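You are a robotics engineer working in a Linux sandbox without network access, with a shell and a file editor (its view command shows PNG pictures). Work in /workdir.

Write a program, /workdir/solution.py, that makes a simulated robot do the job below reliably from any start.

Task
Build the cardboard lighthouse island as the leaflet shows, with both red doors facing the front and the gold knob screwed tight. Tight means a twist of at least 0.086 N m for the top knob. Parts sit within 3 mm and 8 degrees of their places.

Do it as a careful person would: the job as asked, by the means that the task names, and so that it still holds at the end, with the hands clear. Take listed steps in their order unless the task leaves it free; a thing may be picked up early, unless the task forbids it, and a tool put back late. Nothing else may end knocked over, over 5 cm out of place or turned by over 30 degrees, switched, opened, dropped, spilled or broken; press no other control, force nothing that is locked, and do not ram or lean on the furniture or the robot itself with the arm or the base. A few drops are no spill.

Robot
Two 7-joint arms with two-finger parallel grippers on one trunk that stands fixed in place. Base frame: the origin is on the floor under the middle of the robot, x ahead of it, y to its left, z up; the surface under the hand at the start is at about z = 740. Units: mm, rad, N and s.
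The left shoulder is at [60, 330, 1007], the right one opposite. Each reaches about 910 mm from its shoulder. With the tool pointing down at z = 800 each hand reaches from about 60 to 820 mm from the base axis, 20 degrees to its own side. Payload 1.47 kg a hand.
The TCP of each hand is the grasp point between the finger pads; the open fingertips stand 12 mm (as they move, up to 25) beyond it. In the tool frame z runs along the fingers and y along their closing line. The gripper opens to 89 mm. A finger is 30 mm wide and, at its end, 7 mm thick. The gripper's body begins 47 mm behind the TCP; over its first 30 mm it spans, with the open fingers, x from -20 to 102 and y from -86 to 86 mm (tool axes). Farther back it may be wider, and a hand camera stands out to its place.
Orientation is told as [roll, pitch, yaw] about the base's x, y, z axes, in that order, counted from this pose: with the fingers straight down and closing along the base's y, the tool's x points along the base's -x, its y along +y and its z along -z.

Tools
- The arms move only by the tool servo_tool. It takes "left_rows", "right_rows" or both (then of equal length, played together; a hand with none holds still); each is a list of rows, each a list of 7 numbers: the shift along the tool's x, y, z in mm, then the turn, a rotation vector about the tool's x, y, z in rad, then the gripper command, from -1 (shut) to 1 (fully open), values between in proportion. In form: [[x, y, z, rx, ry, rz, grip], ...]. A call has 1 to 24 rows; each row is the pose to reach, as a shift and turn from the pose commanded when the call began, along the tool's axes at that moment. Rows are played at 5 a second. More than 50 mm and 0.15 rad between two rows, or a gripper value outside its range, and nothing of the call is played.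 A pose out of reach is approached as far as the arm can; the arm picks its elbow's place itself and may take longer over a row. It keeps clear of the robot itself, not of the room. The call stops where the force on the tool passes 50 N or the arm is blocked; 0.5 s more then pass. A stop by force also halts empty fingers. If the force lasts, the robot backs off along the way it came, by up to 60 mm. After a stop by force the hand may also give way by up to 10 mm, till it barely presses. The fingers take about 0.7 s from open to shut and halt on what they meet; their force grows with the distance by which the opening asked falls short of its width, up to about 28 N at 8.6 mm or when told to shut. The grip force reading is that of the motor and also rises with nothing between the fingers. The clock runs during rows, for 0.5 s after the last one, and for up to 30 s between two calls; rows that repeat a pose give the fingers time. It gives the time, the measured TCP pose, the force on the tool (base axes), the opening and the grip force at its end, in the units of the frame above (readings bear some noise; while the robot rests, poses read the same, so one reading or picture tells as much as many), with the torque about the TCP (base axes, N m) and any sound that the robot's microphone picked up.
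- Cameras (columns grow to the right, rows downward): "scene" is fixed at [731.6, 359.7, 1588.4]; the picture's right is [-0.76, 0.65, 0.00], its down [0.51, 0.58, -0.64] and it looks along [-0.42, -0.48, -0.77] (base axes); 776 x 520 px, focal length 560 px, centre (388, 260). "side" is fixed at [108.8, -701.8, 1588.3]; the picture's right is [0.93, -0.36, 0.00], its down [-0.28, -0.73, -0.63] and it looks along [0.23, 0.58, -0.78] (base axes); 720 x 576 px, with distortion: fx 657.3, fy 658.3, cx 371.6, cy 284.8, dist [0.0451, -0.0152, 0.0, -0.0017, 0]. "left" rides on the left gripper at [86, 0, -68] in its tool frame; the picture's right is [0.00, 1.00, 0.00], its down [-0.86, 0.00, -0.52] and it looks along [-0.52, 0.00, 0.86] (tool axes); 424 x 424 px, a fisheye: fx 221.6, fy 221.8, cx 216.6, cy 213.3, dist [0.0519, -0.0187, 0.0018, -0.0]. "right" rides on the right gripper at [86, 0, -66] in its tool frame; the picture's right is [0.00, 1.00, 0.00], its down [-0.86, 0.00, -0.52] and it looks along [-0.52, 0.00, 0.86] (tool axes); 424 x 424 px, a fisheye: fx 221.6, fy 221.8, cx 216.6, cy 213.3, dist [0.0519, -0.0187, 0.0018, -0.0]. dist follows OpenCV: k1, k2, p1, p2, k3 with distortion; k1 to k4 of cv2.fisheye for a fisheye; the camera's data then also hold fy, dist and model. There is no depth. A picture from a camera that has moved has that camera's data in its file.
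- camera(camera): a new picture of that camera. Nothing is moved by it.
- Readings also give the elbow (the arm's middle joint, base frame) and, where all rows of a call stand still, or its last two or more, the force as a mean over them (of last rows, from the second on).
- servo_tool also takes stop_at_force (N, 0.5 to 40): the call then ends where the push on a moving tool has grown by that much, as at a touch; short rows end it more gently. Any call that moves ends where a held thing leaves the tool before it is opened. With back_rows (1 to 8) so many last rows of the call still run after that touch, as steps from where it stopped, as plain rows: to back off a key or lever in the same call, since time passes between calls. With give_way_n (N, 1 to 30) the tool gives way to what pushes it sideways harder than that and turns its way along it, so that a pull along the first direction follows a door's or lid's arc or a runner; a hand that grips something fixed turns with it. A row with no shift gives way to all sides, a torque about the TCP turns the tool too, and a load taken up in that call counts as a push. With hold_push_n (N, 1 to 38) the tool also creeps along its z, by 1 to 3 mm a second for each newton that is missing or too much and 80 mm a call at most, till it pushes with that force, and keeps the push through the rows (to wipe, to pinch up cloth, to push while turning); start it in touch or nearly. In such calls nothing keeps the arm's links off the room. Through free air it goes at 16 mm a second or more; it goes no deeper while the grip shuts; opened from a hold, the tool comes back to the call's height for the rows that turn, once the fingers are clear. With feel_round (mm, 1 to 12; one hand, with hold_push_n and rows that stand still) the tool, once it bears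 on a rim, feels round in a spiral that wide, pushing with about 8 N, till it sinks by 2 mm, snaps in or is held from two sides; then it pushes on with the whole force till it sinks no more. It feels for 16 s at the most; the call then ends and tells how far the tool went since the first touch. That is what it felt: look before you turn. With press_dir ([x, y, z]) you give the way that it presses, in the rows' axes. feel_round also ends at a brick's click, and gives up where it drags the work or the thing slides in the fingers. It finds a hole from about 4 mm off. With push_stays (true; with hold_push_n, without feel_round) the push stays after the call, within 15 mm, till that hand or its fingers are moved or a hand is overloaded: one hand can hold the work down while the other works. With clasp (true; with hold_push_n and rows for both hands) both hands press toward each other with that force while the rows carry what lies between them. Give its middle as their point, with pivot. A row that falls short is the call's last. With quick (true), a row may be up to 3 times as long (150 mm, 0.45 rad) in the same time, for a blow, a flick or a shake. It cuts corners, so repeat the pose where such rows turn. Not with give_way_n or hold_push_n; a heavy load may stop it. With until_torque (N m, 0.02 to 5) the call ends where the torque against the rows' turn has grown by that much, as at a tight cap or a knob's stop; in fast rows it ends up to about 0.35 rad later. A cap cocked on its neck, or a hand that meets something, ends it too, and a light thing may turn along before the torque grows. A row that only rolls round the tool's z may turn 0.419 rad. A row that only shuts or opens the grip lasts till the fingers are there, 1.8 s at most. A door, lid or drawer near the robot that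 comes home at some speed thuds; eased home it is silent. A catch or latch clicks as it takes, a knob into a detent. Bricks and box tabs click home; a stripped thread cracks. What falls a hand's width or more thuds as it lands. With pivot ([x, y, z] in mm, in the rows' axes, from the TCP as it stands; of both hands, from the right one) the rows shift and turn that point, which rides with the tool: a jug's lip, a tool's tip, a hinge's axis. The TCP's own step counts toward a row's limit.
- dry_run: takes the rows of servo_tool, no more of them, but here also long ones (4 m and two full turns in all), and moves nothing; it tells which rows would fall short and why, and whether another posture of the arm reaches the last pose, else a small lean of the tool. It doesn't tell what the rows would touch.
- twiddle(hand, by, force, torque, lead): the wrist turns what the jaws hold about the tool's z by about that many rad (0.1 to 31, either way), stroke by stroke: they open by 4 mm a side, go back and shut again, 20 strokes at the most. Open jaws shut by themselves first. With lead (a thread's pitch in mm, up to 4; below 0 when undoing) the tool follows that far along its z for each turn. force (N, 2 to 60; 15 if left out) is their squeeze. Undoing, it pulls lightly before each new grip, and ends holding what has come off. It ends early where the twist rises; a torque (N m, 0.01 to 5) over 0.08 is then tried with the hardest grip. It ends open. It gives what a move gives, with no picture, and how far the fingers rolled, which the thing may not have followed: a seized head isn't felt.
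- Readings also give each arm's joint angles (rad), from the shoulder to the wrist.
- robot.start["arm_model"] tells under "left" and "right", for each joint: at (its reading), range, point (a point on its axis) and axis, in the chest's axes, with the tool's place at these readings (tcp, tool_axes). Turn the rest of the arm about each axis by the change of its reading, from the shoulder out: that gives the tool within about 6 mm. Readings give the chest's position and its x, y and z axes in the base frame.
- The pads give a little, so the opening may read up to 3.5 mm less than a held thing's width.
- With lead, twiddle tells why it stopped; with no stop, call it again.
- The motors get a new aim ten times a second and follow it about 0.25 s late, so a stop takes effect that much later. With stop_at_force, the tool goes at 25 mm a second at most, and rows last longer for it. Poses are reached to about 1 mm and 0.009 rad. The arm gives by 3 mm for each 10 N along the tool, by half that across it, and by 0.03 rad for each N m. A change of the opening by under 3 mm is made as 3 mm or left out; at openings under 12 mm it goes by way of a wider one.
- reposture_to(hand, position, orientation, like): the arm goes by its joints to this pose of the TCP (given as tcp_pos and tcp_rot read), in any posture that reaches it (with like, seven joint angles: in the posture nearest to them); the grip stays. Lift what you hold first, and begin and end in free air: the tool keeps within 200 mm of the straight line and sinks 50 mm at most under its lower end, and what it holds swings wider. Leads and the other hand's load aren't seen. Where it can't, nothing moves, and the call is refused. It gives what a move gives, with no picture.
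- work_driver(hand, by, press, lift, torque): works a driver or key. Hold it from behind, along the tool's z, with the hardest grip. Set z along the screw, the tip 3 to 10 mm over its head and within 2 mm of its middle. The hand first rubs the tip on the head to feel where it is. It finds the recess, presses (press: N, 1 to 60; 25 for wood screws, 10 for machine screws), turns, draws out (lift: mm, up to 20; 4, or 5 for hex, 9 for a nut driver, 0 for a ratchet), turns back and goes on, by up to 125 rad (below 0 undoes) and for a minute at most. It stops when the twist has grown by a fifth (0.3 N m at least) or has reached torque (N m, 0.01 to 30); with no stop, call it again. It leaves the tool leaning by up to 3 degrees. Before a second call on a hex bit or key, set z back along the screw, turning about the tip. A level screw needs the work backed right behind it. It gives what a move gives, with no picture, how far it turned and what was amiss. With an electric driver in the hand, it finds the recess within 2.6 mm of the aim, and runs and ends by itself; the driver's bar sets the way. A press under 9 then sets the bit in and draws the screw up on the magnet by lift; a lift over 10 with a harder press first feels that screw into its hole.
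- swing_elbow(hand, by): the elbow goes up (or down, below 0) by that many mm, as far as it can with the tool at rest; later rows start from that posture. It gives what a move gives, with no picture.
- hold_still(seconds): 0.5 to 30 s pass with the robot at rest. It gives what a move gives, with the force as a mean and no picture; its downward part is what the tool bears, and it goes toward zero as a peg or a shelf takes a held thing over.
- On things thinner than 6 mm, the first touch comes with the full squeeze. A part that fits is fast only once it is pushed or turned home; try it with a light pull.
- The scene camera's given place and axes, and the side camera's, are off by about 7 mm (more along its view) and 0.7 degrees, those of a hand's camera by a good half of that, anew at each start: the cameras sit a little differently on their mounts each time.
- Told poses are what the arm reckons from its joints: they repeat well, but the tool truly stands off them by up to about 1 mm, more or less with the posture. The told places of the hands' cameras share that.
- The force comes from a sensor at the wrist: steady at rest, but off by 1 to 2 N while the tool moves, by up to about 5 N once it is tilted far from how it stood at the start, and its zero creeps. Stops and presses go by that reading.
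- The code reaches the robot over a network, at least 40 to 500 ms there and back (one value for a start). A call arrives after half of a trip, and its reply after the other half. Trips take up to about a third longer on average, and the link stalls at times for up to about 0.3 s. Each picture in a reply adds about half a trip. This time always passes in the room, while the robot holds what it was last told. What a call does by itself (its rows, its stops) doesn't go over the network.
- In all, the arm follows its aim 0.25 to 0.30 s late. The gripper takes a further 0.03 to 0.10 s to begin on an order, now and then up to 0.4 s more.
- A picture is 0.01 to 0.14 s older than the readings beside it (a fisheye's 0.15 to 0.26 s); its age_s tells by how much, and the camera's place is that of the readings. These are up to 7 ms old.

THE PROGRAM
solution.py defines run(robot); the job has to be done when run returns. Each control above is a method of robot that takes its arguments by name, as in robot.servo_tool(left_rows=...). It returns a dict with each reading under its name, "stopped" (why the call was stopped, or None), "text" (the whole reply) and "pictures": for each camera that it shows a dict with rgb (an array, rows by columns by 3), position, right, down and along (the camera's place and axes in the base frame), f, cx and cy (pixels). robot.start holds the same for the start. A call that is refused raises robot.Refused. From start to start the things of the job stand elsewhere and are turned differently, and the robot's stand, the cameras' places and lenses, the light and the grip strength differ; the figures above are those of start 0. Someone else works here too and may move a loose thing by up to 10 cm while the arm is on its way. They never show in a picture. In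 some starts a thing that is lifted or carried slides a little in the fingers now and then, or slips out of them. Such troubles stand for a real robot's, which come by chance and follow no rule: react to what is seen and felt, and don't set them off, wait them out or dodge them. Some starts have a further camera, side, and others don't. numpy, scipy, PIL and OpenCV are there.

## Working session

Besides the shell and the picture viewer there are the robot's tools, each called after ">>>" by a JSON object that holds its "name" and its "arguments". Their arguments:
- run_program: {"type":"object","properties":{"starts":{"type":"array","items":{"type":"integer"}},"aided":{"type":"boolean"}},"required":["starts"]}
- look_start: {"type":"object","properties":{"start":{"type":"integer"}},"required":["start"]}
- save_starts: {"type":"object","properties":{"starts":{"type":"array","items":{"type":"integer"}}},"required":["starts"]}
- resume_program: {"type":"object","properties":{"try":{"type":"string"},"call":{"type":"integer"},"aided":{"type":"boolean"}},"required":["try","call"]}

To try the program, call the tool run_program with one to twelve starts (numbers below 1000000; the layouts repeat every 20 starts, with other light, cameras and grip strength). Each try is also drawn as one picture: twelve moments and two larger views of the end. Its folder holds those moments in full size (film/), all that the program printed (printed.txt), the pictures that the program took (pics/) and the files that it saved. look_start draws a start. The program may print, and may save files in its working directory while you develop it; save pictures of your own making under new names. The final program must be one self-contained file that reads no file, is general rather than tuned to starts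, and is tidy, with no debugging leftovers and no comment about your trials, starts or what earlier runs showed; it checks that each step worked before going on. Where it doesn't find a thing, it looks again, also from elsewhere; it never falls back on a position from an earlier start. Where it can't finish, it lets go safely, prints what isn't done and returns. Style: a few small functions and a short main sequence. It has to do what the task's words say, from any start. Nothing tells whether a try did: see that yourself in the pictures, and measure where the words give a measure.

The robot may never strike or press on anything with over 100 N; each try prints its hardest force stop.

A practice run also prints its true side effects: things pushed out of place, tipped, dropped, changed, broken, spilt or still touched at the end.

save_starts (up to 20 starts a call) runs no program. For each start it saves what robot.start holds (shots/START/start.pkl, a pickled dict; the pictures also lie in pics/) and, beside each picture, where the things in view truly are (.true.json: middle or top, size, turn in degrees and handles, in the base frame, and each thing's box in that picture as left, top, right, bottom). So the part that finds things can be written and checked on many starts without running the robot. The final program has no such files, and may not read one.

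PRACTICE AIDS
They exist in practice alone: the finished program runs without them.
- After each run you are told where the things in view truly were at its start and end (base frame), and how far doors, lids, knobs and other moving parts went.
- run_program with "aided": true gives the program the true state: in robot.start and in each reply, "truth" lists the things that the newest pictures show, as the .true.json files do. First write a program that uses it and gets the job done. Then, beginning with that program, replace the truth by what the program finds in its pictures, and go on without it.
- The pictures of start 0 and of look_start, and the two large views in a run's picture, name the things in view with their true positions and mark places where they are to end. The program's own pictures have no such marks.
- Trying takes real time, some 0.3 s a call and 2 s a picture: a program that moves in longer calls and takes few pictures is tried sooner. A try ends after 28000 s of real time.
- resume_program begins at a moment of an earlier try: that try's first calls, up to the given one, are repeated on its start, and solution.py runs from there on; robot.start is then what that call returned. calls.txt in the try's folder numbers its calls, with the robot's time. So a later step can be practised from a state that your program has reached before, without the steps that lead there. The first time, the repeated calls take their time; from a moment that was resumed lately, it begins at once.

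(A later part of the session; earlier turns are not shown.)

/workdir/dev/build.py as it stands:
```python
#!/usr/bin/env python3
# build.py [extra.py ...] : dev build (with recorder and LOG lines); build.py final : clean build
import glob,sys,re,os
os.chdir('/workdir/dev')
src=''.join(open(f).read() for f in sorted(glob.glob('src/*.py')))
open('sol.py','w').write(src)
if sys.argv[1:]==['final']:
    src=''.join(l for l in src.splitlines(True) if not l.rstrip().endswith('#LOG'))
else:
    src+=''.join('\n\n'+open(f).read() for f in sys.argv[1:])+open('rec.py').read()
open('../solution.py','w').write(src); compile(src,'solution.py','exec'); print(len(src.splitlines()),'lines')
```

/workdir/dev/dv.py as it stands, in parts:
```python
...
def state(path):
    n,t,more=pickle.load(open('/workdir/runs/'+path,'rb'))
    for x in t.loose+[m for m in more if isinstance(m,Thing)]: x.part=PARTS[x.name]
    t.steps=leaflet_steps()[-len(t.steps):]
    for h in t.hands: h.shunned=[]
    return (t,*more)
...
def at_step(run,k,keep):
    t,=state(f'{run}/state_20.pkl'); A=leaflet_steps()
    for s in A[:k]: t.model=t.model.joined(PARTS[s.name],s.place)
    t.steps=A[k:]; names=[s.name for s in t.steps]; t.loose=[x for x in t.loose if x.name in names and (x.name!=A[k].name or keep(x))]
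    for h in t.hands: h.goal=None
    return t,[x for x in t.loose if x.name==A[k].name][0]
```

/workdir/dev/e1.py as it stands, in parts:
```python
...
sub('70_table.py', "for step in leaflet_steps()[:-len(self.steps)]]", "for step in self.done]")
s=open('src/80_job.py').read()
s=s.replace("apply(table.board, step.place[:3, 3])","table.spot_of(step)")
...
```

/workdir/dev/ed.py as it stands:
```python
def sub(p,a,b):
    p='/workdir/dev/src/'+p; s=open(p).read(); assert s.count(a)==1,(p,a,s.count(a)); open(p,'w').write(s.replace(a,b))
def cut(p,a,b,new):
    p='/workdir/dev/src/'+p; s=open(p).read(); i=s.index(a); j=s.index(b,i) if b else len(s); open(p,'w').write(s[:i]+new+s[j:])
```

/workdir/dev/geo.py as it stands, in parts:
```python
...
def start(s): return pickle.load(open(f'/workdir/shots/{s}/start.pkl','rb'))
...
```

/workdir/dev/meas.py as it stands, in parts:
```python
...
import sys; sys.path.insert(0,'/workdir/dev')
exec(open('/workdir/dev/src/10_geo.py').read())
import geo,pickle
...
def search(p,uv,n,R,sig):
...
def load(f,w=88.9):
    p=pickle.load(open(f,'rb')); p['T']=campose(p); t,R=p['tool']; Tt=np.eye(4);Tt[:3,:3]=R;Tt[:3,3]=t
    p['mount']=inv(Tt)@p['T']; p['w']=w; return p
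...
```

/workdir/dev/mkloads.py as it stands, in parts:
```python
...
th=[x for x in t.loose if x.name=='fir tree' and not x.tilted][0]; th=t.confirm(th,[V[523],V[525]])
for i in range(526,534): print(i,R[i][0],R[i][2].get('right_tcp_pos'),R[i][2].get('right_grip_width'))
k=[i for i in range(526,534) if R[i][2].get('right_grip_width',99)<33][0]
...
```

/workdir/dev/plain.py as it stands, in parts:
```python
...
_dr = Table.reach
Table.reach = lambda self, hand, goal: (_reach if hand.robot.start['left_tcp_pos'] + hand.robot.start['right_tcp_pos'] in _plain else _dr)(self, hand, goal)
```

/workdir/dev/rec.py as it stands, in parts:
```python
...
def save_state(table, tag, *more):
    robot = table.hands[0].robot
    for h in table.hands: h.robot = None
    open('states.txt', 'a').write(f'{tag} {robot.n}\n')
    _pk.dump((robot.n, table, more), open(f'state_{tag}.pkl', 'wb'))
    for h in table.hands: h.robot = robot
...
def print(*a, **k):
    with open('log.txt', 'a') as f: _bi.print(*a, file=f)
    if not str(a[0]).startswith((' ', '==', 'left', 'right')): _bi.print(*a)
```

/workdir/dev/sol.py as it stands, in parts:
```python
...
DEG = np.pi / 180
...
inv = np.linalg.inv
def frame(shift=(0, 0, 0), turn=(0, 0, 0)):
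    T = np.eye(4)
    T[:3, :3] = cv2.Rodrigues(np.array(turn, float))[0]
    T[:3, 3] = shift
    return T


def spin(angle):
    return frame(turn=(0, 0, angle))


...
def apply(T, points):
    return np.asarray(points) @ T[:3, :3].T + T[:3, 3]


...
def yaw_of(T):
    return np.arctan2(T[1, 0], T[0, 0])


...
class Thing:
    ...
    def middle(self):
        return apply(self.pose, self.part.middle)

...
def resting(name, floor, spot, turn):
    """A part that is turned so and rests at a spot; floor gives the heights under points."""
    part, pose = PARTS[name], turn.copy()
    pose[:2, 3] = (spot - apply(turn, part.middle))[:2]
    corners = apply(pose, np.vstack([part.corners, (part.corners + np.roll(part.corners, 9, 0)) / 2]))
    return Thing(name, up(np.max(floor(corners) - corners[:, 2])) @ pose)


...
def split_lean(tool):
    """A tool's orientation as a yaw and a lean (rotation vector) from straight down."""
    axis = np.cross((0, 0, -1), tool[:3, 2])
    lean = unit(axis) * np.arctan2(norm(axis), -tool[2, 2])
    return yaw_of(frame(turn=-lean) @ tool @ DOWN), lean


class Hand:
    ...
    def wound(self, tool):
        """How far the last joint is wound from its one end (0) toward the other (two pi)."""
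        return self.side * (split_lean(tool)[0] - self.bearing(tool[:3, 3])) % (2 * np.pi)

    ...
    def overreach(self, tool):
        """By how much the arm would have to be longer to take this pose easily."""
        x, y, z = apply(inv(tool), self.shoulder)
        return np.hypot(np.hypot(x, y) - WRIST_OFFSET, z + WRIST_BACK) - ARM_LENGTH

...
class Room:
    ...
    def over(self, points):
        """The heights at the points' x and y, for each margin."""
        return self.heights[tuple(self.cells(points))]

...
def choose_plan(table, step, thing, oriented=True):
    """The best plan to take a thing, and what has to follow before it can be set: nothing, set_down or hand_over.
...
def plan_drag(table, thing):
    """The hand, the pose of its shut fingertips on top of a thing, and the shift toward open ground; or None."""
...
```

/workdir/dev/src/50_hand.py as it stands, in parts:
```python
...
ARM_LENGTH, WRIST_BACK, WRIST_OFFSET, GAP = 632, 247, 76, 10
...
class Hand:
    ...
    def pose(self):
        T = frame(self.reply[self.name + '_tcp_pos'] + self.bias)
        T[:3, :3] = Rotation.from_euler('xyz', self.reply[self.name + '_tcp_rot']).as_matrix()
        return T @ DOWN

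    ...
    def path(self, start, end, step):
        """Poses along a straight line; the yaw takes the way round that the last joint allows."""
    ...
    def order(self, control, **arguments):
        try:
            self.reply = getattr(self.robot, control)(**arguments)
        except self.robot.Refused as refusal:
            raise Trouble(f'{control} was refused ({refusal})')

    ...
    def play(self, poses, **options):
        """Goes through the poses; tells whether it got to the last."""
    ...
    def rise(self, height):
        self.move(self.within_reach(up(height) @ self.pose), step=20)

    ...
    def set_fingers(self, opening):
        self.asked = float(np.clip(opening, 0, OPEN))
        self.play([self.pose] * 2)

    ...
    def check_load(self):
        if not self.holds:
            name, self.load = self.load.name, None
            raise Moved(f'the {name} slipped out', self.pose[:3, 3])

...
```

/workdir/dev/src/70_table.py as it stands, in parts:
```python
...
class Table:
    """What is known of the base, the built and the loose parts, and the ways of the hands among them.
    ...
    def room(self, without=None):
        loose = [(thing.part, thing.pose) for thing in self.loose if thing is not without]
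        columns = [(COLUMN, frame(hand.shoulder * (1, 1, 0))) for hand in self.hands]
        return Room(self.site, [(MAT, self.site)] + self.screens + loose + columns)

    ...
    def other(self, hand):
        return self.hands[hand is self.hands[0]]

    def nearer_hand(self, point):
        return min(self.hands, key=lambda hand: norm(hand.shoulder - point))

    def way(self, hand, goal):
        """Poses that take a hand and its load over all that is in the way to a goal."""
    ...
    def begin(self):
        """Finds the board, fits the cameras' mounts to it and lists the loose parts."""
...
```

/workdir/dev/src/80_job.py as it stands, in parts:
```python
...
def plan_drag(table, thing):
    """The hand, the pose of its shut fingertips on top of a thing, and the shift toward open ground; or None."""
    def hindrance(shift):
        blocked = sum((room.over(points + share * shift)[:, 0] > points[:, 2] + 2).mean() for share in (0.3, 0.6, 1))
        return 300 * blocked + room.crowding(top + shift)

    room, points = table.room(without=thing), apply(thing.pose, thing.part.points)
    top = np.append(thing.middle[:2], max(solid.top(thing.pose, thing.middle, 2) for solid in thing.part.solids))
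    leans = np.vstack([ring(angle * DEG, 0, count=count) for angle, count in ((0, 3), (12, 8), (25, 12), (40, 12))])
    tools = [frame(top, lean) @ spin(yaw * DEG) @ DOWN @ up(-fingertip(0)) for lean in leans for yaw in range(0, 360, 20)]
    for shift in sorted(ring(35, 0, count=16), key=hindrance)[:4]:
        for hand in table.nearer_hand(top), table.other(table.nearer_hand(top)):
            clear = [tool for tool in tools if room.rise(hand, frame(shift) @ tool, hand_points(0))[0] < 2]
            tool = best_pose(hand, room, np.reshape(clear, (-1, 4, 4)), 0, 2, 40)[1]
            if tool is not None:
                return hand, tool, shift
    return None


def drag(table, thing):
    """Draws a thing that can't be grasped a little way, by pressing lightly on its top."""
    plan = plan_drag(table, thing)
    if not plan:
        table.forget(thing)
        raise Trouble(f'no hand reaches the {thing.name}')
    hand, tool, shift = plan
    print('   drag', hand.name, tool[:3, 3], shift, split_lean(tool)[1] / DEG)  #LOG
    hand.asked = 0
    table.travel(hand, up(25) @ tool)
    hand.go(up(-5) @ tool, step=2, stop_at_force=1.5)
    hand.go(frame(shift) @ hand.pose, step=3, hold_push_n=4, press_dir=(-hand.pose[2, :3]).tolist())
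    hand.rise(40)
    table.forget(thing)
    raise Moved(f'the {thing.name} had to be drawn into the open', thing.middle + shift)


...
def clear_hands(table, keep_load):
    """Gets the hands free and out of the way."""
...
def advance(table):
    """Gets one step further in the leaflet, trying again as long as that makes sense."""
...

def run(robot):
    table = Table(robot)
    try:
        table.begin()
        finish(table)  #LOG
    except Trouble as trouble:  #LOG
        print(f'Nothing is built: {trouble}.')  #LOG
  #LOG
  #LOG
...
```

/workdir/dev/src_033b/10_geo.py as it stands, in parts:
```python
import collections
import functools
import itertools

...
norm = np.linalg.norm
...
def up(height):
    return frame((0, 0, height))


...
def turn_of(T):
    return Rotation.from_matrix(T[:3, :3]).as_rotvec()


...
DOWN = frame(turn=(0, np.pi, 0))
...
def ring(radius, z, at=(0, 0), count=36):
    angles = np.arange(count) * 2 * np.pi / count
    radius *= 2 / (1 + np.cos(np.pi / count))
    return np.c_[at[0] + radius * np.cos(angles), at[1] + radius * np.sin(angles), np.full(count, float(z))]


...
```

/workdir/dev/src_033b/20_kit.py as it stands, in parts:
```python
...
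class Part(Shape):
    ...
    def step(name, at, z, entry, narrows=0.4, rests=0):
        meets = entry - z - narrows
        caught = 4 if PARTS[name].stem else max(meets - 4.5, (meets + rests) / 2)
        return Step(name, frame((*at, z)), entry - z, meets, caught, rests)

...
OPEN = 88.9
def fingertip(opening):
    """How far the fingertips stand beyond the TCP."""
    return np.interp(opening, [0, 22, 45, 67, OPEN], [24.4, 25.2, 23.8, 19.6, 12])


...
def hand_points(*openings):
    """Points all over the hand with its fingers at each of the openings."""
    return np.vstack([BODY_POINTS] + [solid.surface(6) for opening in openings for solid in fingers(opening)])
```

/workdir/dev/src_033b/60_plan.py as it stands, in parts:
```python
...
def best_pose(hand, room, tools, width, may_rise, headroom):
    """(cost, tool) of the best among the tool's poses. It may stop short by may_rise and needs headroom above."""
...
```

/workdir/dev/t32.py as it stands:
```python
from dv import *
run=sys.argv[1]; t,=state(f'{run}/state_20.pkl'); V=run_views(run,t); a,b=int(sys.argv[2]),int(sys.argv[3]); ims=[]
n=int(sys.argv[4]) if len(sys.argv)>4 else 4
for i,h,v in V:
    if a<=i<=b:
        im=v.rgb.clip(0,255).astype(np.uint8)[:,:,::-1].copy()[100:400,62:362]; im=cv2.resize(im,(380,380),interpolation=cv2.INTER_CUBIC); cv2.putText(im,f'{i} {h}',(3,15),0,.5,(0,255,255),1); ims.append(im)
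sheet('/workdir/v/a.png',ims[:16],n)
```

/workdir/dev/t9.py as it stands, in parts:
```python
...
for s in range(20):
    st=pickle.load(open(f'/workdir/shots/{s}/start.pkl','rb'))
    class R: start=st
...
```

```bash
cd /workdir/dev; cat > e2.py <<'EOF'
from ed import *
cut('80_job.py', 'def run(robot):', None, '''def give_up(table, trouble):
    print(f'Stopping: {trouble}. Not done:', ', '.join(step.name for step in table.steps) or 'clearing the hands')
    if table.site is not None:
        with contextlib.suppress(Trouble):
            clear_hands(table, keep_load=False)


def run(robot):
    table = Table(robot)
    finish(table)  #LOG
def finish(table):  #LOG
    try:
        if not table.done:  #LOG
            table.begin()  #LOG
        #FINAL table.begin()
        while table.steps:
            save_state(table, len(table.steps))  #LOG
            advance(table)
        clear_hands(table, keep_load=False)
        print('The lighthouse island is built.')
    except Trouble as trouble:
        give_up(table, trouble)
''')
sub('10_geo.py', 'import collections\n', 'import collections\nimport contextlib\n')
EOF
python3 e2.py; sed -i "s/    src=''.join(l for l in src.splitlines(True) if not l.rstrip().endswith('#LOG'))/    src=''.join(l for l in src.splitlines(True) if not l.rstrip().endswith('#LOG')).replace('#FINAL ','')/" build.py
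sed -i 's/    t.steps=leaflet_steps()\[-len(t.steps):\]/    t.steps=leaflet_steps()[-len(t.steps):]; t.done=leaflet_steps()[:-len(t.steps)]/; s/t.steps=A\[k:\]; names/t.steps=A[k:]; t.done=A[:k]; names/' dv.py
python3 build.py; sed -n 255,320p ../runs/033_start111/log.txt; cat t19.py
```

```text
1868 lines
      push left 0.7 lowest -1.0 meets 11.6 [ 0.96 -0.81] [-1.3, 1.8, 4.4]
      board 0.77 n 1341 [ 0.19 -0.21  0.01] [-0.5   0.37 -0.24]
      seated 0.43 [ 0.03 -0.11  0.32] [ 0.2   0.63 -0.41]
== chimney pot 521 1436
      again chimney pot 0.83>0.73 [ 1.17  0.7  -0.  ]
   plan None left cost 3.8 match 0.73 lean 15 wound 303 [ 2.  0. 33.] [593.2 141.7 756.7] tilt 0
      grip 15 14.8 16.3 [-0.2, 0.3, -0.5]
Trouble with the chimney pot: the chimney pot slipped out.
      new chimney pot 0.57 [580.69 162.6  755.23] 89
      board 0.70 n 1941 [ 0.15  1.51 -0.37] [-2.81  1.95  0.05]
      seated 0.00 [0.09 2.99 2.03] [-0.7   0.09 -0.24]
      again chimney pot 0.57>0.67 [ 0.21  0.23 -0.04]
   drag left [580.89 162.83 787.22] [-13.52  32.65   0.  ] [0. 0. 0.]
Trouble with the chimney pot: the chimney pot had to be drawn into the open.
      new chimney pot 0.53 [566.97 162.92 755.62] 87
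      board 0.71 n 1767 [-0.54 -0.4   0.02] [-1.39  1.14 -0.1 ]
      seated 0.00 [-0.47  0.47  0.99] [-0.54  0.14 -0.1 ]
      again chimney pot 0.53>0.68 [0.25 0.15 0.2 ]
Trouble with the chimney pot: no hand reaches the chimney pot.
      board 0.74 n 1983 [ 0.13 -0.58  0.13] [-1.94 -1.26 -0.4 ]
      seated 0.00 [-0.11 -0.15 -0.14] [0.01 0.03 0.11]
      again chimney pot 0.62>0.73 [-0.38  1.38 -0.  ]
   plan None left cost 1.5 match 0.73 lean 0 wound 51 [-9.  0. 27.] [349.7 -50.7 756.7] tilt 0
      grip 15 14.8 15.2 [0.6, 0.8, -0.1]
      held 0.64/0.64 [-0.   0.8 -0.   0.1 -0.2 -0. ] 14.8
      board 0.74 n 1360 [-0.12  0.28  0.06] [-1.34 -0.61 -0.03]
      push left 0.5 lowest -1.0 meets 11.6 [ 0.2  -0.62] [-1.3, 1.5, 3.9]
      board 0.73 n 1449 [-0.22  0.13 -0.48] [-1.68 -1.53  0.41]
      seated 0.67 [ 0.66 -0.41  0.4 ] [ 0.31 -0.19 -0.28]
== chimney pot 595 1711
      new chimney pot 0.49 [567.39 162.42 757.24] 90
      again chimney pot 0.49>0.58 [-0.21 -0.65 -0.53]
      again chimney pot 0.58>0.58 [ 0.15  1.69 -1.76]
Trouble with the chimney pot: no hand reaches the chimney pot.
      board 0.72 n 1921 [ 0.56 -0.57  0.01] [-3.12  1.91  0.06]
      seated 0.00 [ 0.05 -2.12  0.46] [1.33 0.14 0.08]
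      new chimney pot 0.33 [567.93 162.57 754.52] 9
      again chimney pot 0.33>0.21 [-0.46 -1.19 -0.08]
      new chimney pot 0.53 [566.8  162.28 755.41] 87
      again chimney pot 0.53>0.65 [0.46 0.63 0.24]
   plan hand_over right cost 5.4 match 0.65 lean 7 wound 62 [ 8.  0. 25.] [567.3 162.9 755.6] tilt 86
      grip 15 14.4 16.7 [0.5, -0.9, 2.8]
      held 0.74/0.74 [ 0.1  0.5  0.1 -0.  -0.8 -0.1] 14.1
      offered 0.56 [-1.48 -1.06  0.31] [45, 47] 138 217
      grip 15 15.2 16.6 [0.3, 0.8, 0.1]
      held 0.65/0.65 [-0.5  0.7 -0.4 -0.   0.   0. ] 15.2
      board 0.73 n 1495 [ 0.39 -0.51  0.04] [ 0.93  0.39 -0.05]
      push left 11.0 lowest -1.0 meets 11.6 [ 1.63 -0.25] [0.6, 0.5, 4.3]
      held 0.65/0.65 [-0.1 -0.1 -0.   0.  -0.  -0. ] 15.2
      board 0.71 n 1349 [0.18 0.25 0.19] [2.69 0.01 0.74]
      stuck at 11.1 > 11.6 meets 11.6 [2.11 0.34]
      push left 0.0 lowest -1.0 meets 11.6 [ 0.42 -0.33] [-1.4, 2.1, 4.9]
      board 0.72 n 1549 [ 0.31  0.1  -0.49] [1.2  2.6  1.92]
      seated 0.65 [-0.32 -0.65 -0.22] [ 0.71 -0.04 -0.15]
The lighthouse island is built.
from dv import *
import sol
sol.print=lambda *a,**k:None
for run in sys.argv[1:]:
    t,=state(f'{run}/state_20.pkl'); out=[]; t0=time.time()
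    for h in t.hands: h.goal=None
    while t.steps:
        s=t.steps[0]; c=[x for x in t.loose if x.name==s.name]
        if not c: out.append(f'{s.name}:MISSING')
        else:
            th=max(c,key=lambda x:(x.tilted,x.match)); p,seq=choose_plan(t,s,th)
            out.append(f'{s.name}:NONE' if not p else f'{p.cost:.1f}'+(f'({s.name[:9]} {seq.__name__})' if seq else '')+(f'<{norm(split_lean(p.take)[1])/DEG:.0f}' if norm(split_lean(p.take)[1])>.6 else ''))
            t.loose.remove(th)
        t.model=t.model.joined(PARTS[s.name],s.place); t.steps.pop(0)
    print(run[4:],t.site[:2,3].round(),' '.join(out),f'[{time.time()-t0:.0f}s]',flush=True)
```

```bash
cd /workdir/dev; cat > t40.py <<'EOF'
from dv import *
import sol
sol.print=lambda *a,**k:None
t,=state('033_start111/state_2.pkl')
print(t.board[:3,3], yaw_of(t.board)/DEG, [(x.name,x.middle) for x in t.loose])
t.loose=[x for x in t.loose if x.middle[1]<0]
for h in t.hands: h.goal=None
p=np.array([567,162.9,755.6]); print('in board', apply(inv(t.board),p))
for yaw in range(0,180,30):
    th=resting('chimney pot',t.floor,p,spin(yaw*DEG)@frame(turn=(0,np.pi/2,0)))
    t0=time.time(); pl,seq=choose_plan(t,t.steps[0],th); t1=time.time(); d=plan_drag(t,th)
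    print(yaw, pl and round(pl.cost,1), seq and seq.__name__, d and (d[0].name,d[2].round(),(split_lean(d[1])[1]/DEG).round()), round(t1-t0,1), round(time.time()-t1,1))
EOF
python3 t40.py; python3 t32.py 033_start111 536 560 2>&1 | tail -3
```

```text
[466.74  45.33 748.73] -0.2339044493516854 [('chimney pot', array([350.11, -52.06, 756.73])), ('chimney pot', array([592.08, 140.97, 756.72]))]
in board [ 99.78 117.98   6.87]
0 None None None 17.4 3.9
30 2.5 hand_over ('left', array([ 0., 35.,  0.]), array([ 0., 12.,  0.])) 37.9 0.4
60 11.0 None ('left', array([14., 33.,  0.]), array([ 0., 12.,  0.])) 2.6 0.5
90 None None None 23.9 3.6
120 1.8 hand_over ('left', array([ 0., 35.,  0.]), array([ 0., 12.,  0.])) 40.1 0.5
150 2.6 hand_over ('left', array([ 0., 35.,  0.]), array([ 0., 12.,  0.])) 53.8 0.5
```

View /workdir/v/a.png

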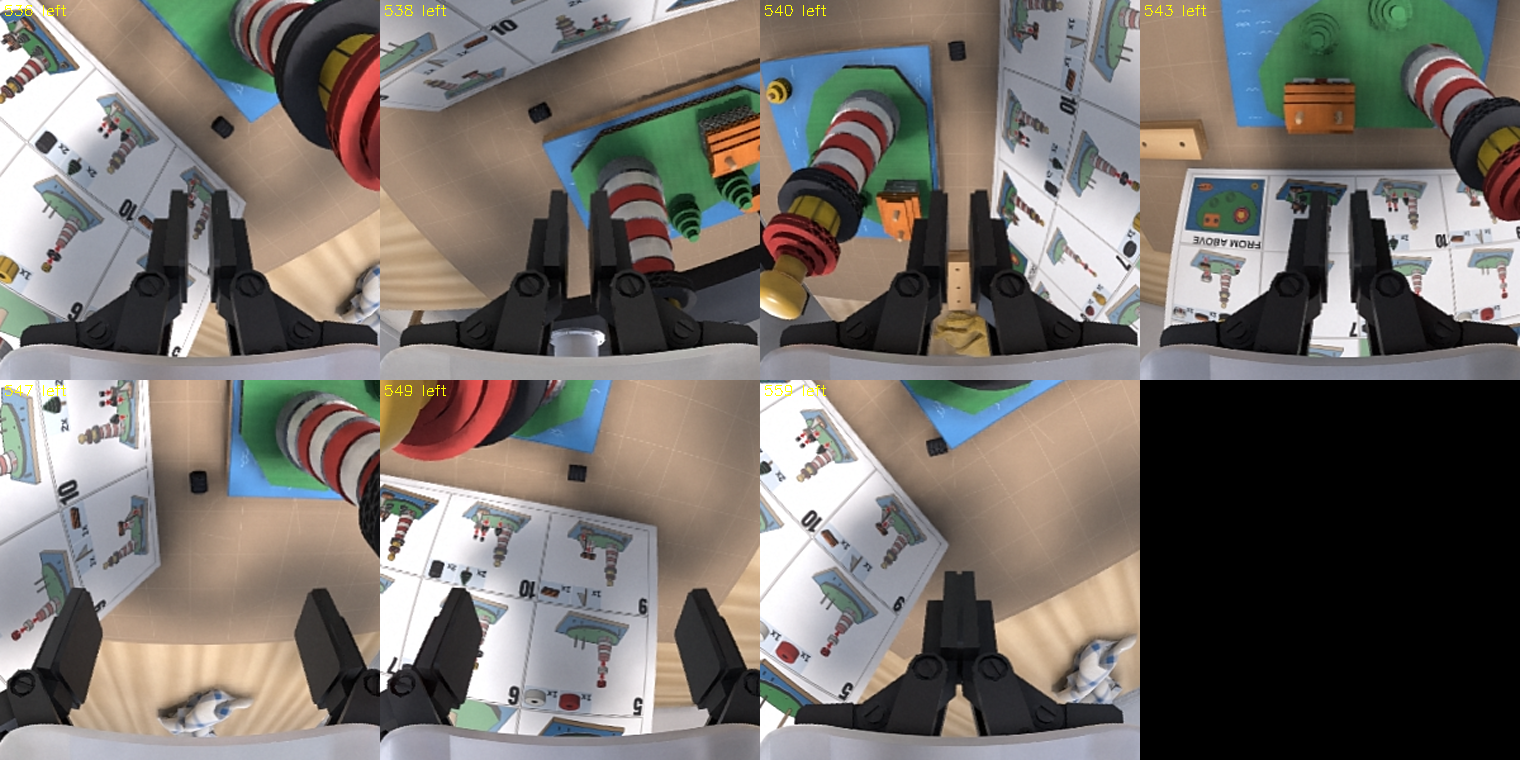

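```bash
cd /workdir/dev; cat > e3.py <<'EOF'
from ed import *
cut('80_job.py', "    tools = [frame(top, lean) @ spin(yaw * DEG) @ DOWN", "def drag(", '''    tips = [frame(top, lean) @ spin(yaw * DEG) @ DOWN for lean in leans for yaw in range(0, 360, 20)]
    nearer, shifts = table.nearer_hand(top), sorted(ring(35, 0, count=16), key=hindrance)[:4]
    for aside, shift, hand in itertools.product([(0, 0, 0), *ring(4, 0, count=4)], shifts, (nearer, table.other(nearer))):
        tools = frame(aside) @ tips @ up(-fingertip(0))
        clear = [room.rise(hand, frame(shift) @ tool, hand_points(0))[0] < 2 for tool in tools]
        tool = best_pose(hand, room, tools[clear], 0, 2, 40)[1]
        if tool is not None:
            return hand, tool, shift
    return None


''')
EOF
python3 e3.py; python3 build.py; sed -i 's/t0=time.time(); pl,seq=choose_plan(t,t.steps\[0\],th)/t0=time.time(); pl,seq=None,None/' t40.py; python3 t40.py
```

```text
1869 lines
[466.74  45.33 748.73] -0.2339044493516854 [('chimney pot', array([350.11, -52.06, 756.73])), ('chimney pot', array([592.08, 140.97, 756.72]))]
in board [ 99.78 117.98   6.87]
0 None None None 0.0 15.6
30 None None ('left', array([ 0., 35.,  0.]), array([ 0., 12.,  0.])) 0.0 0.5
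60 None None ('left', array([14., 33.,  0.]), array([ 0., 12.,  0.])) 0.0 0.4
90 None None None 0.0 16.6
120 None None ('left', array([ 0., 35.,  0.]), array([ 0., 12.,  0.])) 0.0 0.5
150 None None ('left', array([ 0., 35.,  0.]), array([ 0., 12.,  0.])) 0.0 0.4
```

```bash
cd /workdir/dev; cat > t41.py <<'EOF'
from dv import *
import sol
sol.print=lambda *a,**k:None
t,=state('033_start111/state_2.pkl')
t.loose=[x for x in t.loose if x.middle[1]<0]
for h in t.hands: h.goal=None
p=np.array([567,162.9,755.6]); room=t.room(); hand=t.hands[0]
for yaw in (0,30,90):
    th=resting('chimney pot',t.floor,p,spin(yaw*DEG)@frame(turn=(0,np.pi/2,0)))
    top = np.append(th.middle[:2], max(solid.top(th.pose, th.middle, 2) for solid in th.part.solids)); print(yaw,th.middle,top)
    leans = np.vstack([ring(angle * DEG, 0, count=count) for angle, count in ((0, 3), (12, 8), (25, 12), (40, 12))])
    out=[]
    for lean in leans[2:]:
        for y in range(0,360,20):
            tool=frame(top, lean) @ spin(y * DEG) @ DOWN @ up(-fingertip(0))
            out.append((room.rise(hand,tool,hand_points(0,10))[0].round(1),room.rise(hand,frame((0,35,0))@tool,hand_points(0))[0].round(1),tuple((lean/DEG).round()),y,round(hand.wound(tool)/DEG),round(hand.overreach(up(40)@tool))))
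    for o in sorted(out,key=lambda o:max(o[0],o[1]))[:6]: print('   ',o)
EOF
python3 t41.py
```

```text
0 [567.   162.9  756.24] [567.   162.9  763.93]
    (np.float64(2.9), np.float64(-0.2), (np.float64(-13.0), np.float64(22.0), np.float64(0.0)), 0, 17, -82)
    (np.float64(3.9), np.float64(-10.0), (np.float64(0.0), np.float64(12.0), np.float64(0.0)), 0, 18, -111)
    (np.float64(4.1), np.float64(-3.4), (np.float64(-13.0), np.float64(22.0), np.float64(0.0)), 40, 57, -82)
    (np.float64(4.2), np.float64(4.2), (np.float64(-13.0), np.float64(22.0), np.float64(0.0)), 20, 37, -82)
    (np.float64(4.6), np.float64(2.0), (np.float64(-13.0), np.float64(22.0), np.float64(0.0)), 320, 337, -82)
    (np.float64(4.6), np.float64(3.5), (np.float64(-13.0), np.float64(22.0), np.float64(0.0)), 340, 357, -82)
30 [567.   162.9  772.49] [567.   162.9  780.17]
    (np.float64(-13.4), np.float64(-16.4), (np.float64(-13.0), np.float64(22.0), np.float64(0.0)), 0, 17, -80)
    (np.float64(-12.3), np.float64(-26.2), (np.float64(0.0), np.float64(12.0), np.float64(0.0)), 0, 18, -108)
    (np.float64(-12.1), np.float64(-12.1), (np.float64(-13.0), np.float64(22.0), np.float64(0.0)), 20, 37, -80)
    (np.float64(-12.1), np.float64(-19.6), (np.float64(-13.0), np.float64(22.0), np.float64(0.0)), 40, 57, -80)
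    (np.float64(-11.6), np.float64(-14.3), (np.float64(-13.0), np.float64(22.0), np.float64(0.0)), 320, 337, -80)
    (np.float64(-11.6), np.float64(-12.8), (np.float64(-13.0), np.float64(22.0), np.float64(0.0)), 340, 357, -80)
90 [567.   162.9  756.24] [567.   162.9  763.93]
    (np.float64(2.9), np.float64(-0.2), (np.float64(-13.0), np.float64(22.0), np.float64(0.0)), 0, 17, -82)
    (np.float64(3.9), np.float64(-10.0), (np.float64(0.0), np.float64(12.0), np.float64(0.0)), 0, 18, -111)
    (np.float64(4.1), np.float64(-3.4), (np.float64(-13.0), np.float64(22.0), np.float64(0.0)), 40, 57, -82)
    (np.float64(4.2), np.float64(4.2), (np.float64(-13.0), np.float64(22.0), np.float64(0.0)), 20, 37, -82)
    (np.float64(4.6), np.float64(2.0), (np.float64(-13.0), np.float64(22.0), np.float64(0.0)), 320, 337, -82)
    (np.float64(4.6), np.float64(3.5), (np.float64(-13.0), np.float64(22.0), np.float64(0.0)), 340, 357, -82)
```

```bash
cd /workdir/dev; cat > t41.py <<'EOF'
from dv import *
import sol
sol.print=lambda *a,**k:None
t,=state('033_start111/state_2.pkl')
t.loose=[x for x in t.loose if x.middle[1]<0]
for h in t.hands: h.goal=None
room=t.room(); hand=t.hands[0]
top=np.array([567,162.9,763.9])
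leans = np.vstack([ring(angle * DEG, 0, count=count) for angle, count in ((0, 3), (12, 8), (25, 12), (40, 12), (55,12))])
P=hand_points(0,10)
for aside in [(0,0,0),*ring(4,0,count=8)]:
    out=[]
    for lean in leans[2:]:
        for y in range(0,360,20):
            tool=frame(aside)@frame(top, lean) @ spin(y * DEG) @ DOWN @ up(-fingertip(0))
            if abs(hand.wound(tool)-np.pi)>152*DEG or hand.overreach(up(40)@tool)>0: continue
            W=apply(tool,P); k=np.argmax(room.over(W)[:,0]-W[:,2]+np.where(P[:,2]<-45,8,2))
            out.append((float(room.rise(hand,tool,P)[0].round(1)),(lean/DEG).round(),y,P[k].round(),apply(inv(t.board),W[k]).round()))
    print(np.round(aside))
    for o in sorted(out,key=lambda o:o[0])[:2]: print('   ',*o)
EOF
python3 t41.py
```

```text
[0 0 0]
    4.1 [-13.  22.   0.] 40 [ 5.  8. 24.] [ 91. 121.  18.]
    4.2 [-13.  22.   0.] 20 [-57. -19. -80.] [194. 140.  87.]
[4. 0. 0.]
    3.0 [-22.  13.   0.] 40 [15. 13. 25.] [ 85. 119.  19.]
    3.6 [-13.  22.   0.] 40 [-57. -19. -80.] [193. 160.  84.]
[3. 3. 0.]
    3.0 [-22.  13.   0.] 40 [15. 13. 25.] [ 83. 122.  19.]
    3.6 [-13.  22.   0.] 40 [-57. -19. -80.] [192. 163.  84.]
[0. 4. 0.]
    4.0 [-22.  13.   0.] 20 [15.  8. 24.] [ 83. 125.  18.]
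    4.1 [-13.  22.   0.] 40 [ 5.  8. 24.] [ 91. 125.  18.]
[-3.  3.  0.]
    4.1 [-13.  22.   0.] 40 [ 5.  8. 24.] [ 88. 124.  18.]
    4.9 [-13.  22.   0.] 100 [ 14. -58. -51.] [180. 131.  62.]
[-4.  0.  0.]
    3.5 [-13.  22.   0.] 300 [15. -8. 24.] [ 82. 127.  19.]
    4.4 [-13.  22.   0.] 100 [-5.  8. 24.] [ 88. 122.  18.]
[-3. -3.  0.]
    4.9 [-13.  22.   0.] 100 [ 14. -58. -51.] [180. 125.  62.]
    4.9 [-13.  22.   0.] 280 [-14.  58. -51.] [180. 125.  62.]
[-0. -4.  0.]
    5.0 [ 0. 12.  0.] 80 [ 5.  8. 24.] [ 91. 110.  17.]
    5.0 [ 0. 12.  0.] 100 [15. 13. 25.] [90. 97. 17.]
[ 3. -3.  0.]
    4.1 [-13.  22.   0.] 40 [ 5. 13. 25.] [ 91. 122.  18.]
    4.6 [ 0. 12.  0.] 60 [15.  5. 25.] [ 91. 105.  17.]
```

```bash
cd /workdir/dev; python3 - <<'EOF'
from ed import *
old=open('src_033b/80_job.py').read()
i=old.index("    tools = [frame(top, lean) @ spin(yaw * DEG) @ DOWN"); j=old.index("def drag(")
cut('80_job.py', "    tips = [frame(top, lean)", "def drag(", old[i:j])
EOF
diff src_033b/80_job.py src/80_job.py | head -80; python3 build.py; python3 -m pyflakes sol.py 2>&1 | head; grep -n "== sail" -A60 ../runs/033_start113/log.txt | head -90
```

```text
123c123
< def see_load(hand):
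---
> def see_load(hand, touching=False):
126c126,127
<     A picture tells little about the distance, so the load is hardly moved along the line of sight."""
---
>     A picture tells little about the distance, so the load is hardly moved along the line of sight. A far slide is
>     looked for only in free air, and not for the sail, which shows its edge."""
139c140,141
<     for across, pitch in itertools.product((-8, -4, 0, 4, 8), (-0.2, 0, 0.2)) if fits[0][0] < 0.65 else ():
---
>     doubtful = fits[0][0] < 0.65 and not touching and load.name != 'sail'
>     for across, pitch in itertools.product((-8, -4, 0, 4, 8), (-0.2, 0, 0.2)) if doubtful else ():
145c147
<         raise Trouble(f'the {load.name} lies wrongly in the fingers')
---
>         raise Misheld(f'the {load.name} lies wrongly in the fingers')
155c157
<         raise Trouble(f'the {name} cannot be passed to the {taker.name} hand')
---
>         raise Misheld(f'the {name} cannot be passed to the {taker.name} hand')
213c215
<     view, load = see_load(hand), hand.load
---
>     view, load = see_load(hand, stuck), hand.load
234c236
<             raise Trouble(f'the {step.name} cannot be set as it is held')
---
>             raise Misheld(f'the {step.name} cannot be set as it is held')
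240c242
<     raise Trouble(f'the {step.name} keeps sliding in the fingers')
---
>     raise Misheld(f'the {step.name} keeps sliding in the fingers')
275c277
<     raise Trouble(f"the {step.name} doesn't go on")
---
>     raise Misheld(f"the {step.name} doesn't go on")
301c303
<     hand = table.nearer_hand(apply(table.board, step.place[:3, 3]))
---
>     hand = table.nearer_hand(table.spot_of(step))
328c330
<     hand, rolled = table.nearer_hand(apply(table.board, step.place[:3, 3])), 0
---
>     hand, rolled = table.nearer_hand(table.spot_of(step)), 0
332c334
<         seat = table.see_board(view, apply(table.board, step.place[:3, 3])) @ step.place
---
>         seat = table.see_board(view, table.spot_of(step)) @ step.place
376a379,387
> def mind_boat(table):
>     """Looks whether the sail has drawn the boat off its pegs; if so, the boat is the next step again."""
>     step = table.take_back('boat')
>     if is_seated(table, step, table.nearer_hand(table.spot_of(step)), [0, np.pi / 2, -np.pi / 2]):
>         return table.tick_off()
>     print('The boat is off its pegs.')
>     table.look_around(table.spot_of(step))
> 
> 
377a389
>     """Frees the hands and finds again what a trouble may have moved."""
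383c395
<     clear_hands(table, keep_load=attempt % 2 == 1)
---
>     clear_hands(table, keep_load=attempt % 2 == 1 and not isinstance(trouble, Misheld))
387a400,401
>     if table.steps[0].name == 'sail' and not any(hand.load for hand in table.hands):
>         mind_boat(table)
393,394c407
<         hand = table.nearer_hand(apply(table.board, step.place[:3, 3]))
<         if attempt and is_seated(table, step, hand, [attempt - 1]):
---
>         if attempt and is_seated(table, step, table.nearer_hand(table.spot_of(step)), [attempt - 1]):
401c414
<         raise Moved(f'the {step.name} is not at its place', apply(table.board, step.place[:3, 3]))
---
>         raise Moved(f'the {step.name} is not at its place', table.spot_of(step))
404,407c417,429
< def build(table, step):
1868 lines
python3.13: No module named pyflakes
206:== sail 407 1050
207-      again sail 0.55>0.45 [-0.38 -0.65 -0.95]
208-   plan None right cost -0.1 match 0.45 lean 3 wound 83 [ 0.  0. 79.] [ 574.6 -424.5  798. ] tilt 3
209-      grip 6 6.0 22.0 [0.3, -0.2, -0.1]
210-      weight 0.1
211-      held 0.58/0.58 [  5.4   0.4   5.1  -0.2 -13.7   0.1] 6.0
212-      board 0.80 n 706 [1.38 0.53 0.63] [ 3.94  2.   -0.41]
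213-      held 0.82/0.82 [0.2 0.1 0.2 0.2 0.  0. ] 6.0
214-      board 0.76 n 980 [-0.27 -0.08  0.85] [-1.97  2.07 -0.32]
215-      push left 5.0 lowest -1.0 meets 15.6 [1.22 0.28] [-0.7, -0.6, 4.0]
216-      held 0.75/0.75 [-0.4 -0.2 -0.3  0.5  0.1  0.1] 6.0
217-      board 0.78 n 758 [-0.18  0.31  0.14] [ 0.23  2.15 -0.02]
218-      stuck at 6.0 > 15.6 meets 15.6 [0.95 3.27]
219-      push left 12.5 lowest -1.0 meets 15.6 [0.58 0.07] [0.1, -0.8, 3.9]
220-      held 0.74/0.74 [-0.3  0.1 -0.2  0.2  0.3  0.1] 6.0
221-      board 0.80 n 743 [-0.08 -0.3   0.29] [ 0.79  2.15 -0.82]
222-      stuck at 12.8 > 15.6 meets 15.6 [0.7 1. ]
223-      push left 16.1 lowest -1.0 meets 15.6 [ 0.88 -0.01] [-0.5, 0.3, 5.7]
224-      held 0.65/0.65 [ 0.2  0.1  0.2  0.  -0.2 -0. ] 6.0
225-      board 0.77 n 747 [-0.04  0.14 -0.06] [0.96 2.83 0.73]
226-      stuck at 16.0 > 15.6 meets 15.6 [2.18 0.02]
227-      push left 10.4 lowest -1.0 meets 15.6 [ 0.43 -0.62] [-0.9, -1.5, 4.3]
228-      held 0.55/0.58 [-5.9 -0.2 -5.4  0.1  3.6  0. ] 6.0
229-      board 0.76 n 712 [ 0.24 -0.07  0.29] [1.12 2.44 0.75]
230-      stuck at 15.7 > 15.6 meets 15.6 [ 0.5  -3.83]
231-      push left 8.8 lowest -1.0 meets 15.6 [0.08 0.28] [-0.6, 0.9, 5.5]
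232-      held 0.51/0.51 [-1.6  0.2 -1.6 -0.4 -2.4 -0.1] 6.0
233-      board 0.79 n 667 [-0.51  0.29  0.14] [ 1.44  1.65 -1.82]
234-      stuck at 9.4 > 15.6 meets 15.6 [-0.24 -0.1 ]
235-      push left 19.0 lowest -1.0 meets 15.6 [1.26 0.42] [-0.6, 0.7, 5.5]
236-      held 0.57/0.57 [0.5 0.1 0.6 0.2 0.4 0. ] 6.0
237-      board 0.79 n 695 [ 0.23 -0.07  0.03] [0.82 2.21 0.83]
238-      stuck at 18.6 > 15.6 meets 15.6 [-0.12 -0.52]
239-      push left 15.3 lowest -1.0 meets 15.6 [0.3  0.29] [-0.9, 0.9, 5.7]
240-      held 0.60/0.65 [-1.  -0.3 -1.7 -0.2 -9.2  0.4] 6.0
241-      board 0.76 n 705 [ 0.26 -0.37  0.18] [1.53 3.86 1.72]
242-      stuck at 14.6 > 15.6 meets 15.6 [ 0.5  -8.58]
243-      push left 15.4 lowest -1.0 meets 15.6 [0.23 0.05] [-3.0, -0.5, 6.8]
244-      held 0.63/0.72 [ 0.6 -0.7  0.7  0.3 -0.3  1.6] 6.0
245-      board 0.74 n 912 [-0.04  0.36 -0.08] [-3.08  2.   -1.92]
246-      stuck at 14.8 > 15.6 meets 15.6 [0.96 0.78]
247-      push left 15.2 lowest -1.0 meets 15.6 [-0.18 -0.1 ] [-4.7, -1.2, 6.2]
248-      held 0.56/0.56 [ 0.1 -0.1  0.2  0.2  0.   0.4] 6.3
249-      board 0.75 n 954 [-0.11  0.19  0.16] [-2.17  0.58  1.53]
250-      stuck at 15.0 > 15.6 meets 15.6 [1.24 1.62]
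251-      push left 15.0 lowest -1.0 meets 15.6 [ 1.2  -0.23] [-4.1, -1.1, 6.4]
252-      held 0.64/0.64 [0.3 0.1 0.3 0.1 0.8 0.1] 6.3
253-      board 0.74 n 948 [ 0.2  -0.14  0.24] [-3.48  1.28 -1.02]
254-      stuck at 15.1 > 15.6 meets 15.6 [0.86 3.19]
255-      push left 14.6 lowest -1.0 meets 15.6 [1.   0.29] [-2.1, -0.3, 6.7]
256-      held 0.58/0.58 [ 0.2  0.1  0.2 -0.4 -0.1 -0. ] 6.0
257-      board 0.75 n 931 [-0.1   0.18 -0.03] [-2.75  1.83  0.17]
258-      stuck at 14.6 > 15.6 meets 15.6 [0.1  2.78]
259-      push left 17.6 lowest -1.0 meets 15.6 [1.28 0.81] [-0.5, 1.7, 6.1]
260-      held 0.69/0.69 [-0.2  0.6 -0.2 -1.  -0.2 -0.5] 6.0
261-      board 0.77 n 927 [ 0.12 -0.19  0.08] [-2.91  2.07  0.18]
262-      stuck at 17.9 > 15.6 meets 15.6 [ 0.09 -0.31]
263-      push left 16.2 lowest -1.0 meets 15.6 [1.36 0.72] [-0.1, 1.5, 6.0]
264-      held 0.63/0.63 [-1.1 -0.4 -1.2 -0.1 -0.1  0.2] 6.0
265-      board 0.76 n 939 [ 0.17 -0.   -0.02] [-3.27  1.72  0.14]
266-      stuck at 16.9 > 15.6 meets 15.6 [-0.32 -2.59]
```

```bash
cd /workdir/runs; python3 - <<'EOF'
import glob,re,numpy as np
for f in sorted(glob.glob('0[23]*/log.txt')):
    if f<'027': continue
    step=None;first=False
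    for l in open(f):
        if l.startswith('=='): step=l[3:].rstrip()
        if l.lstrip().startswith('grip'): first=True
        if l.lstrip().startswith('held') and first:
            first=False
            v=np.array(re.search(r'\[(.*?)\]',l).group(1).split(),float)
            if np.linalg.norm(v[:3])>2.2 or np.linalg.norm(v[3:])>4: print(f[:-8],step,l.strip())
EOF
grep -c "slipped out" 03[23]*/log.txt; grep -h "slipped out" 03[23]*/log.txt
```

```text
027_start61 small white drum 210 466 held 0.19/0.42 [-1.1  0.2 -2.  -0.1 13.2  0. ] 36.5
027_start61 gold knob 364 793 held 0.50/0.57 [ -1.5   0.9  -0.7   0.2 -13.9  -0.2] 23.2
027_start68 small white drum 247 576 held 0.50/0.51 [-1.6  0.3 -2.7 -0.3 -1.2  0. ] 35.6
027_start68 gallery disc 300 679 held 0.27/0.34 [-0.2  1.5  0.1 -0.2  6.8  0. ] 50.4
029_start67 sail 490 1232 held 0.60/0.65 [-0.4  0.1 -0.4 -0.2  8.3  0. ] 5.9
029_start68 chimney pot 598 1560 held 0.39/0.39 [-1.7  0.5 -1.8  0.  -0.  -0. ] 14.4
029_start97 sail 373 910 held 0.33/0.47 [-6.3  0.6 -6.8  0.7 -2.3  0.1] 6.0
029_start98 sail 359 916 held 0.44/0.47 [ -2.8   0.1  -3.2   0.2 -11.9   0. ] 6.1
032_start101 small red drum 199 450 held 0.41/0.47 [-0.7  0.5 -1.5  0.3 -5.2 -0. ] 31.9
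032_start103 cottage roof 426 1064 held 0.44/0.48 [ 5.5  0.4  5.7 -0.2 -2.7 -0.1] 41.1
032_start104 tower foot 62 102 held 0.64/0.64 [-1.9  0.5 -1.9  0.4 -0.  -0. ] 56.0
032_start104 sail 382 934 held 0.55/0.59 [-0.   0.3 -0.   0.5  5.  -1. ] 6.1
032_start104 sail 382 934 held 0.50/0.58 [-0.7 -0.1 -0.  -0.4  5.5 -1. ] 5.8
032_start105 fir tree 470 1145 held 0.31/0.32 [-0.9  0.4 -0.3 -0.5 17.8  0.3] 30.9
033_start112 cottage 332 880 held 0.38/0.48 [ 2.7 -0.2  2.9  0.2 -0.2 -0.2] 33.2
033_start113 sail 407 1050 held 0.58/0.58 [  5.4   0.4   5.1  -0.2 -13.7   0.1] 6.0
033_start113 sail 407 1050 held 0.46/0.54 [-5.3 -0.6 -3.5  1.   5.3 -0.2] 6.0
033_start113 sail 407 1050 held 0.43/0.56 [-1.8  0.5 -1.6  0.8  2.2  1.1] 5.1
033_start113 sail 407 1050 held 0.32/0.50 [-1.9  1.3 -1.6  1.  -7.3  0.1] 6.0
032_start100/log.txt:0
032_start101/log.txt:1
032_start102/log.txt:1
032_start103/log.txt:1
032_start104/log.txt:0
032_start105/log.txt:2
032_start106/log.txt:0
032_start107/log.txt:0
033_start108/log.txt:0
033_start109/log.txt:2
033_start110/log.txt:0
033_start111/log.txt:2
033_start112/log.txt:1
033_start113/log.txt:0
033_start114/log.txt:2
033_start115/log.txt:0
Trouble with the large red drum: the large red drum slipped out.
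Trouble with the middle white drum: the middle white drum slipped out.
Trouble with the cottage roof: the cottage roof slipped out.
Trouble with the large white drum: the large white drum slipped out.
Trouble with the cottage roof: the cottage roof slipped out.
Trouble with the large white drum: the large white drum slipped out.
Trouble with the gallery disc: the gallery disc slipped out.
Trouble with the fir tree: the fir tree slipped out.
Trouble with the chimney pot: the chimney pot slipped out.
Trouble with the fir tree: the fir tree slipped out.
Trouble with the boat: the boat slipped out.
Trouble with the cottage: the cottage slipped out.
```

>>> {"name": "save_starts", "arguments": {"starts": [113,120,122,124,127,129,136,138]}}

```text
shots/113: start.pkl, pics/000_scene.true.json, pics/000_right.true.json, pics/000_left.true.json, pics/000_side.true.json
shots/120: start.pkl, pics/000_scene.true.json, pics/000_right.true.json, pics/000_left.true.json, pics/000_side.true.json
shots/122: start.pkl, pics/000_scene.true.json, pics/000_right.true.json, pics/000_left.true.json, pics/000_side.true.json
shots/124: start.pkl, pics/000_scene.true.json, pics/000_right.true.json, pics/000_left.true.json, pics/000_side.true.json
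shots/127: start.pkl, pics/000_scene.true.json, pics/000_right.true.json, pics/000_left.true.json, pics/000_side.true.json
shots/129: start.pkl, pics/000_scene.true.json, pics/000_right.true.json, pics/000_left.true.json, pics/000_side.true.json
shots/136: start.pkl, pics/000_scene.true.json, pics/000_right.true.json, pics/000_left.true.json, pics/000_side.true.json
shots/138: start.pkl, pics/000_scene.true.json, pics/000_right.true.json, pics/000_left.true.json, pics/000_side.true.json
```

```bash
cd /workdir/dev; cat > mkfaults.py <<'EOF'
import pickle,sys
# index: 10 knob 11 buoy 12 boat 13 cottage 14 sail 15 cottage roof 16,17 trees 18,19 pots
F=eval(open(sys.argv[1]).read())
out={}
for s,f in F.items():
    st=pickle.load(open(f'/workdir/shots/{s}/start.pkl','rb')); out[tuple(st['left_tcp_pos']+st['right_tcp_pos'])]=f
assert len(out)==len(F)
open('faults.py','w').write('FAULTS = '+repr(out)+'''
_reach, _grip, _do, _used = Table.reach, grip, do_step, set()
def _fault(table, kind):
    st = table.hands[0].robot.start; k = len(table.done)
    f = FAULTS.get(tuple(st['left_tcp_pos'] + st['right_tcp_pos']), {}).get(k)
    if f and f[0] == kind and k not in _used:
        _used.add(k); return f[1:]
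def _dropping(self, hand, goal):
    f = hand.load and _fault(self, 'drop')
    if f:
        poses = [hand.pose]
        for w in self.way(hand, goal): poses += hand.path(poses[-1], w, 45)
        k = int(f[0] * len(poses)) + 1; poses = (poses + poses[-1:] * 3)[1:k + 3]
        while len(poses) > 20:
            hand.play(poses[:8]); poses = poses[8:]
        rows = [[*map(float, T[:3, 3]), *map(float, turn_of(T)), float(2 * (hand.asked + (9 if i >= len(poses) - 4 else 0)) / OPEN - 1)] for i, T in enumerate(inv(hand.pose) @ p for p in poses)]
        hand.order('servo_tool', **{hand.name + '_rows': rows})
        print('   DROP', hand.load.name, hand.pose[:3, 3], 'board', self.board[:3, 3], hand.reply['stopped'])
        hand.set_fingers(hand.asked); hand.check_load()
    return _reach(self, hand, goal)
Table.reach = _dropping
def grip(table, plan, thing, lift=24):
    f = _fault(table, 'slide')
    if not f: return _grip(table, plan, thing, lift)
    pads = frame((0, 0, fingertip(plan.width) - 10))
    err = pads @ frame((f[0], 0, -f[1]), (0, f[2] * DEG, 0)) @ inv(pads)
    rise = max(table.room(without=thing).rise(plan.hand, plan.take @ err, hand_points(round(plan.width), round(plan.width + GAP)))[0], 0)
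    err = inv(plan.take) @ up(rise) @ plan.take @ err
    plan.take, plan.grasp = plan.take @ err, plan.grasp @ err
    print('   SLIDE', thing.name, f, round(rise, 1))
    _grip(table, plan, thing, lift)
    plan.hand.load.pose = err @ plan.hand.load.pose
def do_step(table, step, attempt):
    f = _fault(table, 'swing')
    if not f: return _do(table, step, attempt)
    print('   SWUNG BOAT')
    try: _do(table, step._replace(place=step.place @ frame((0, -16, 0), (0, 0, f[0] * DEG)) @ frame((0, 16, 0))), attempt)
    except Trouble: _used.discard(len(table.done)); raise
''')
EOF
cat > fa.txt <<'EOF'
{113:{16:('drop',.5),18:('drop',.6)},
 120:{14:('slide',0,0,10),16:('slide',0,1,16),18:('slide',0,3,8)},
 122:{14:('slide',0,2,-10),17:('slide',0,1,-16),10:('slide',0,2,14)},
 124:{12:('swing',50),17:('drop',.8)},
 127:{10:('drop',.5),14:('drop',.4)},
 129:{14:('drop',.75),17:('drop',.9)},
 136:{14:('slide',2,4,3),15:('slide',2,2,15),12:('slide',0,2,-14),11:('slide',0,2,15)},
 138:{14:('drop',.92),19:('drop',.9),12:('drop',.8)}}
EOF
python3 mkfaults.py fa.txt && python3 build.py faults.py
```

```text
1908 lines
```

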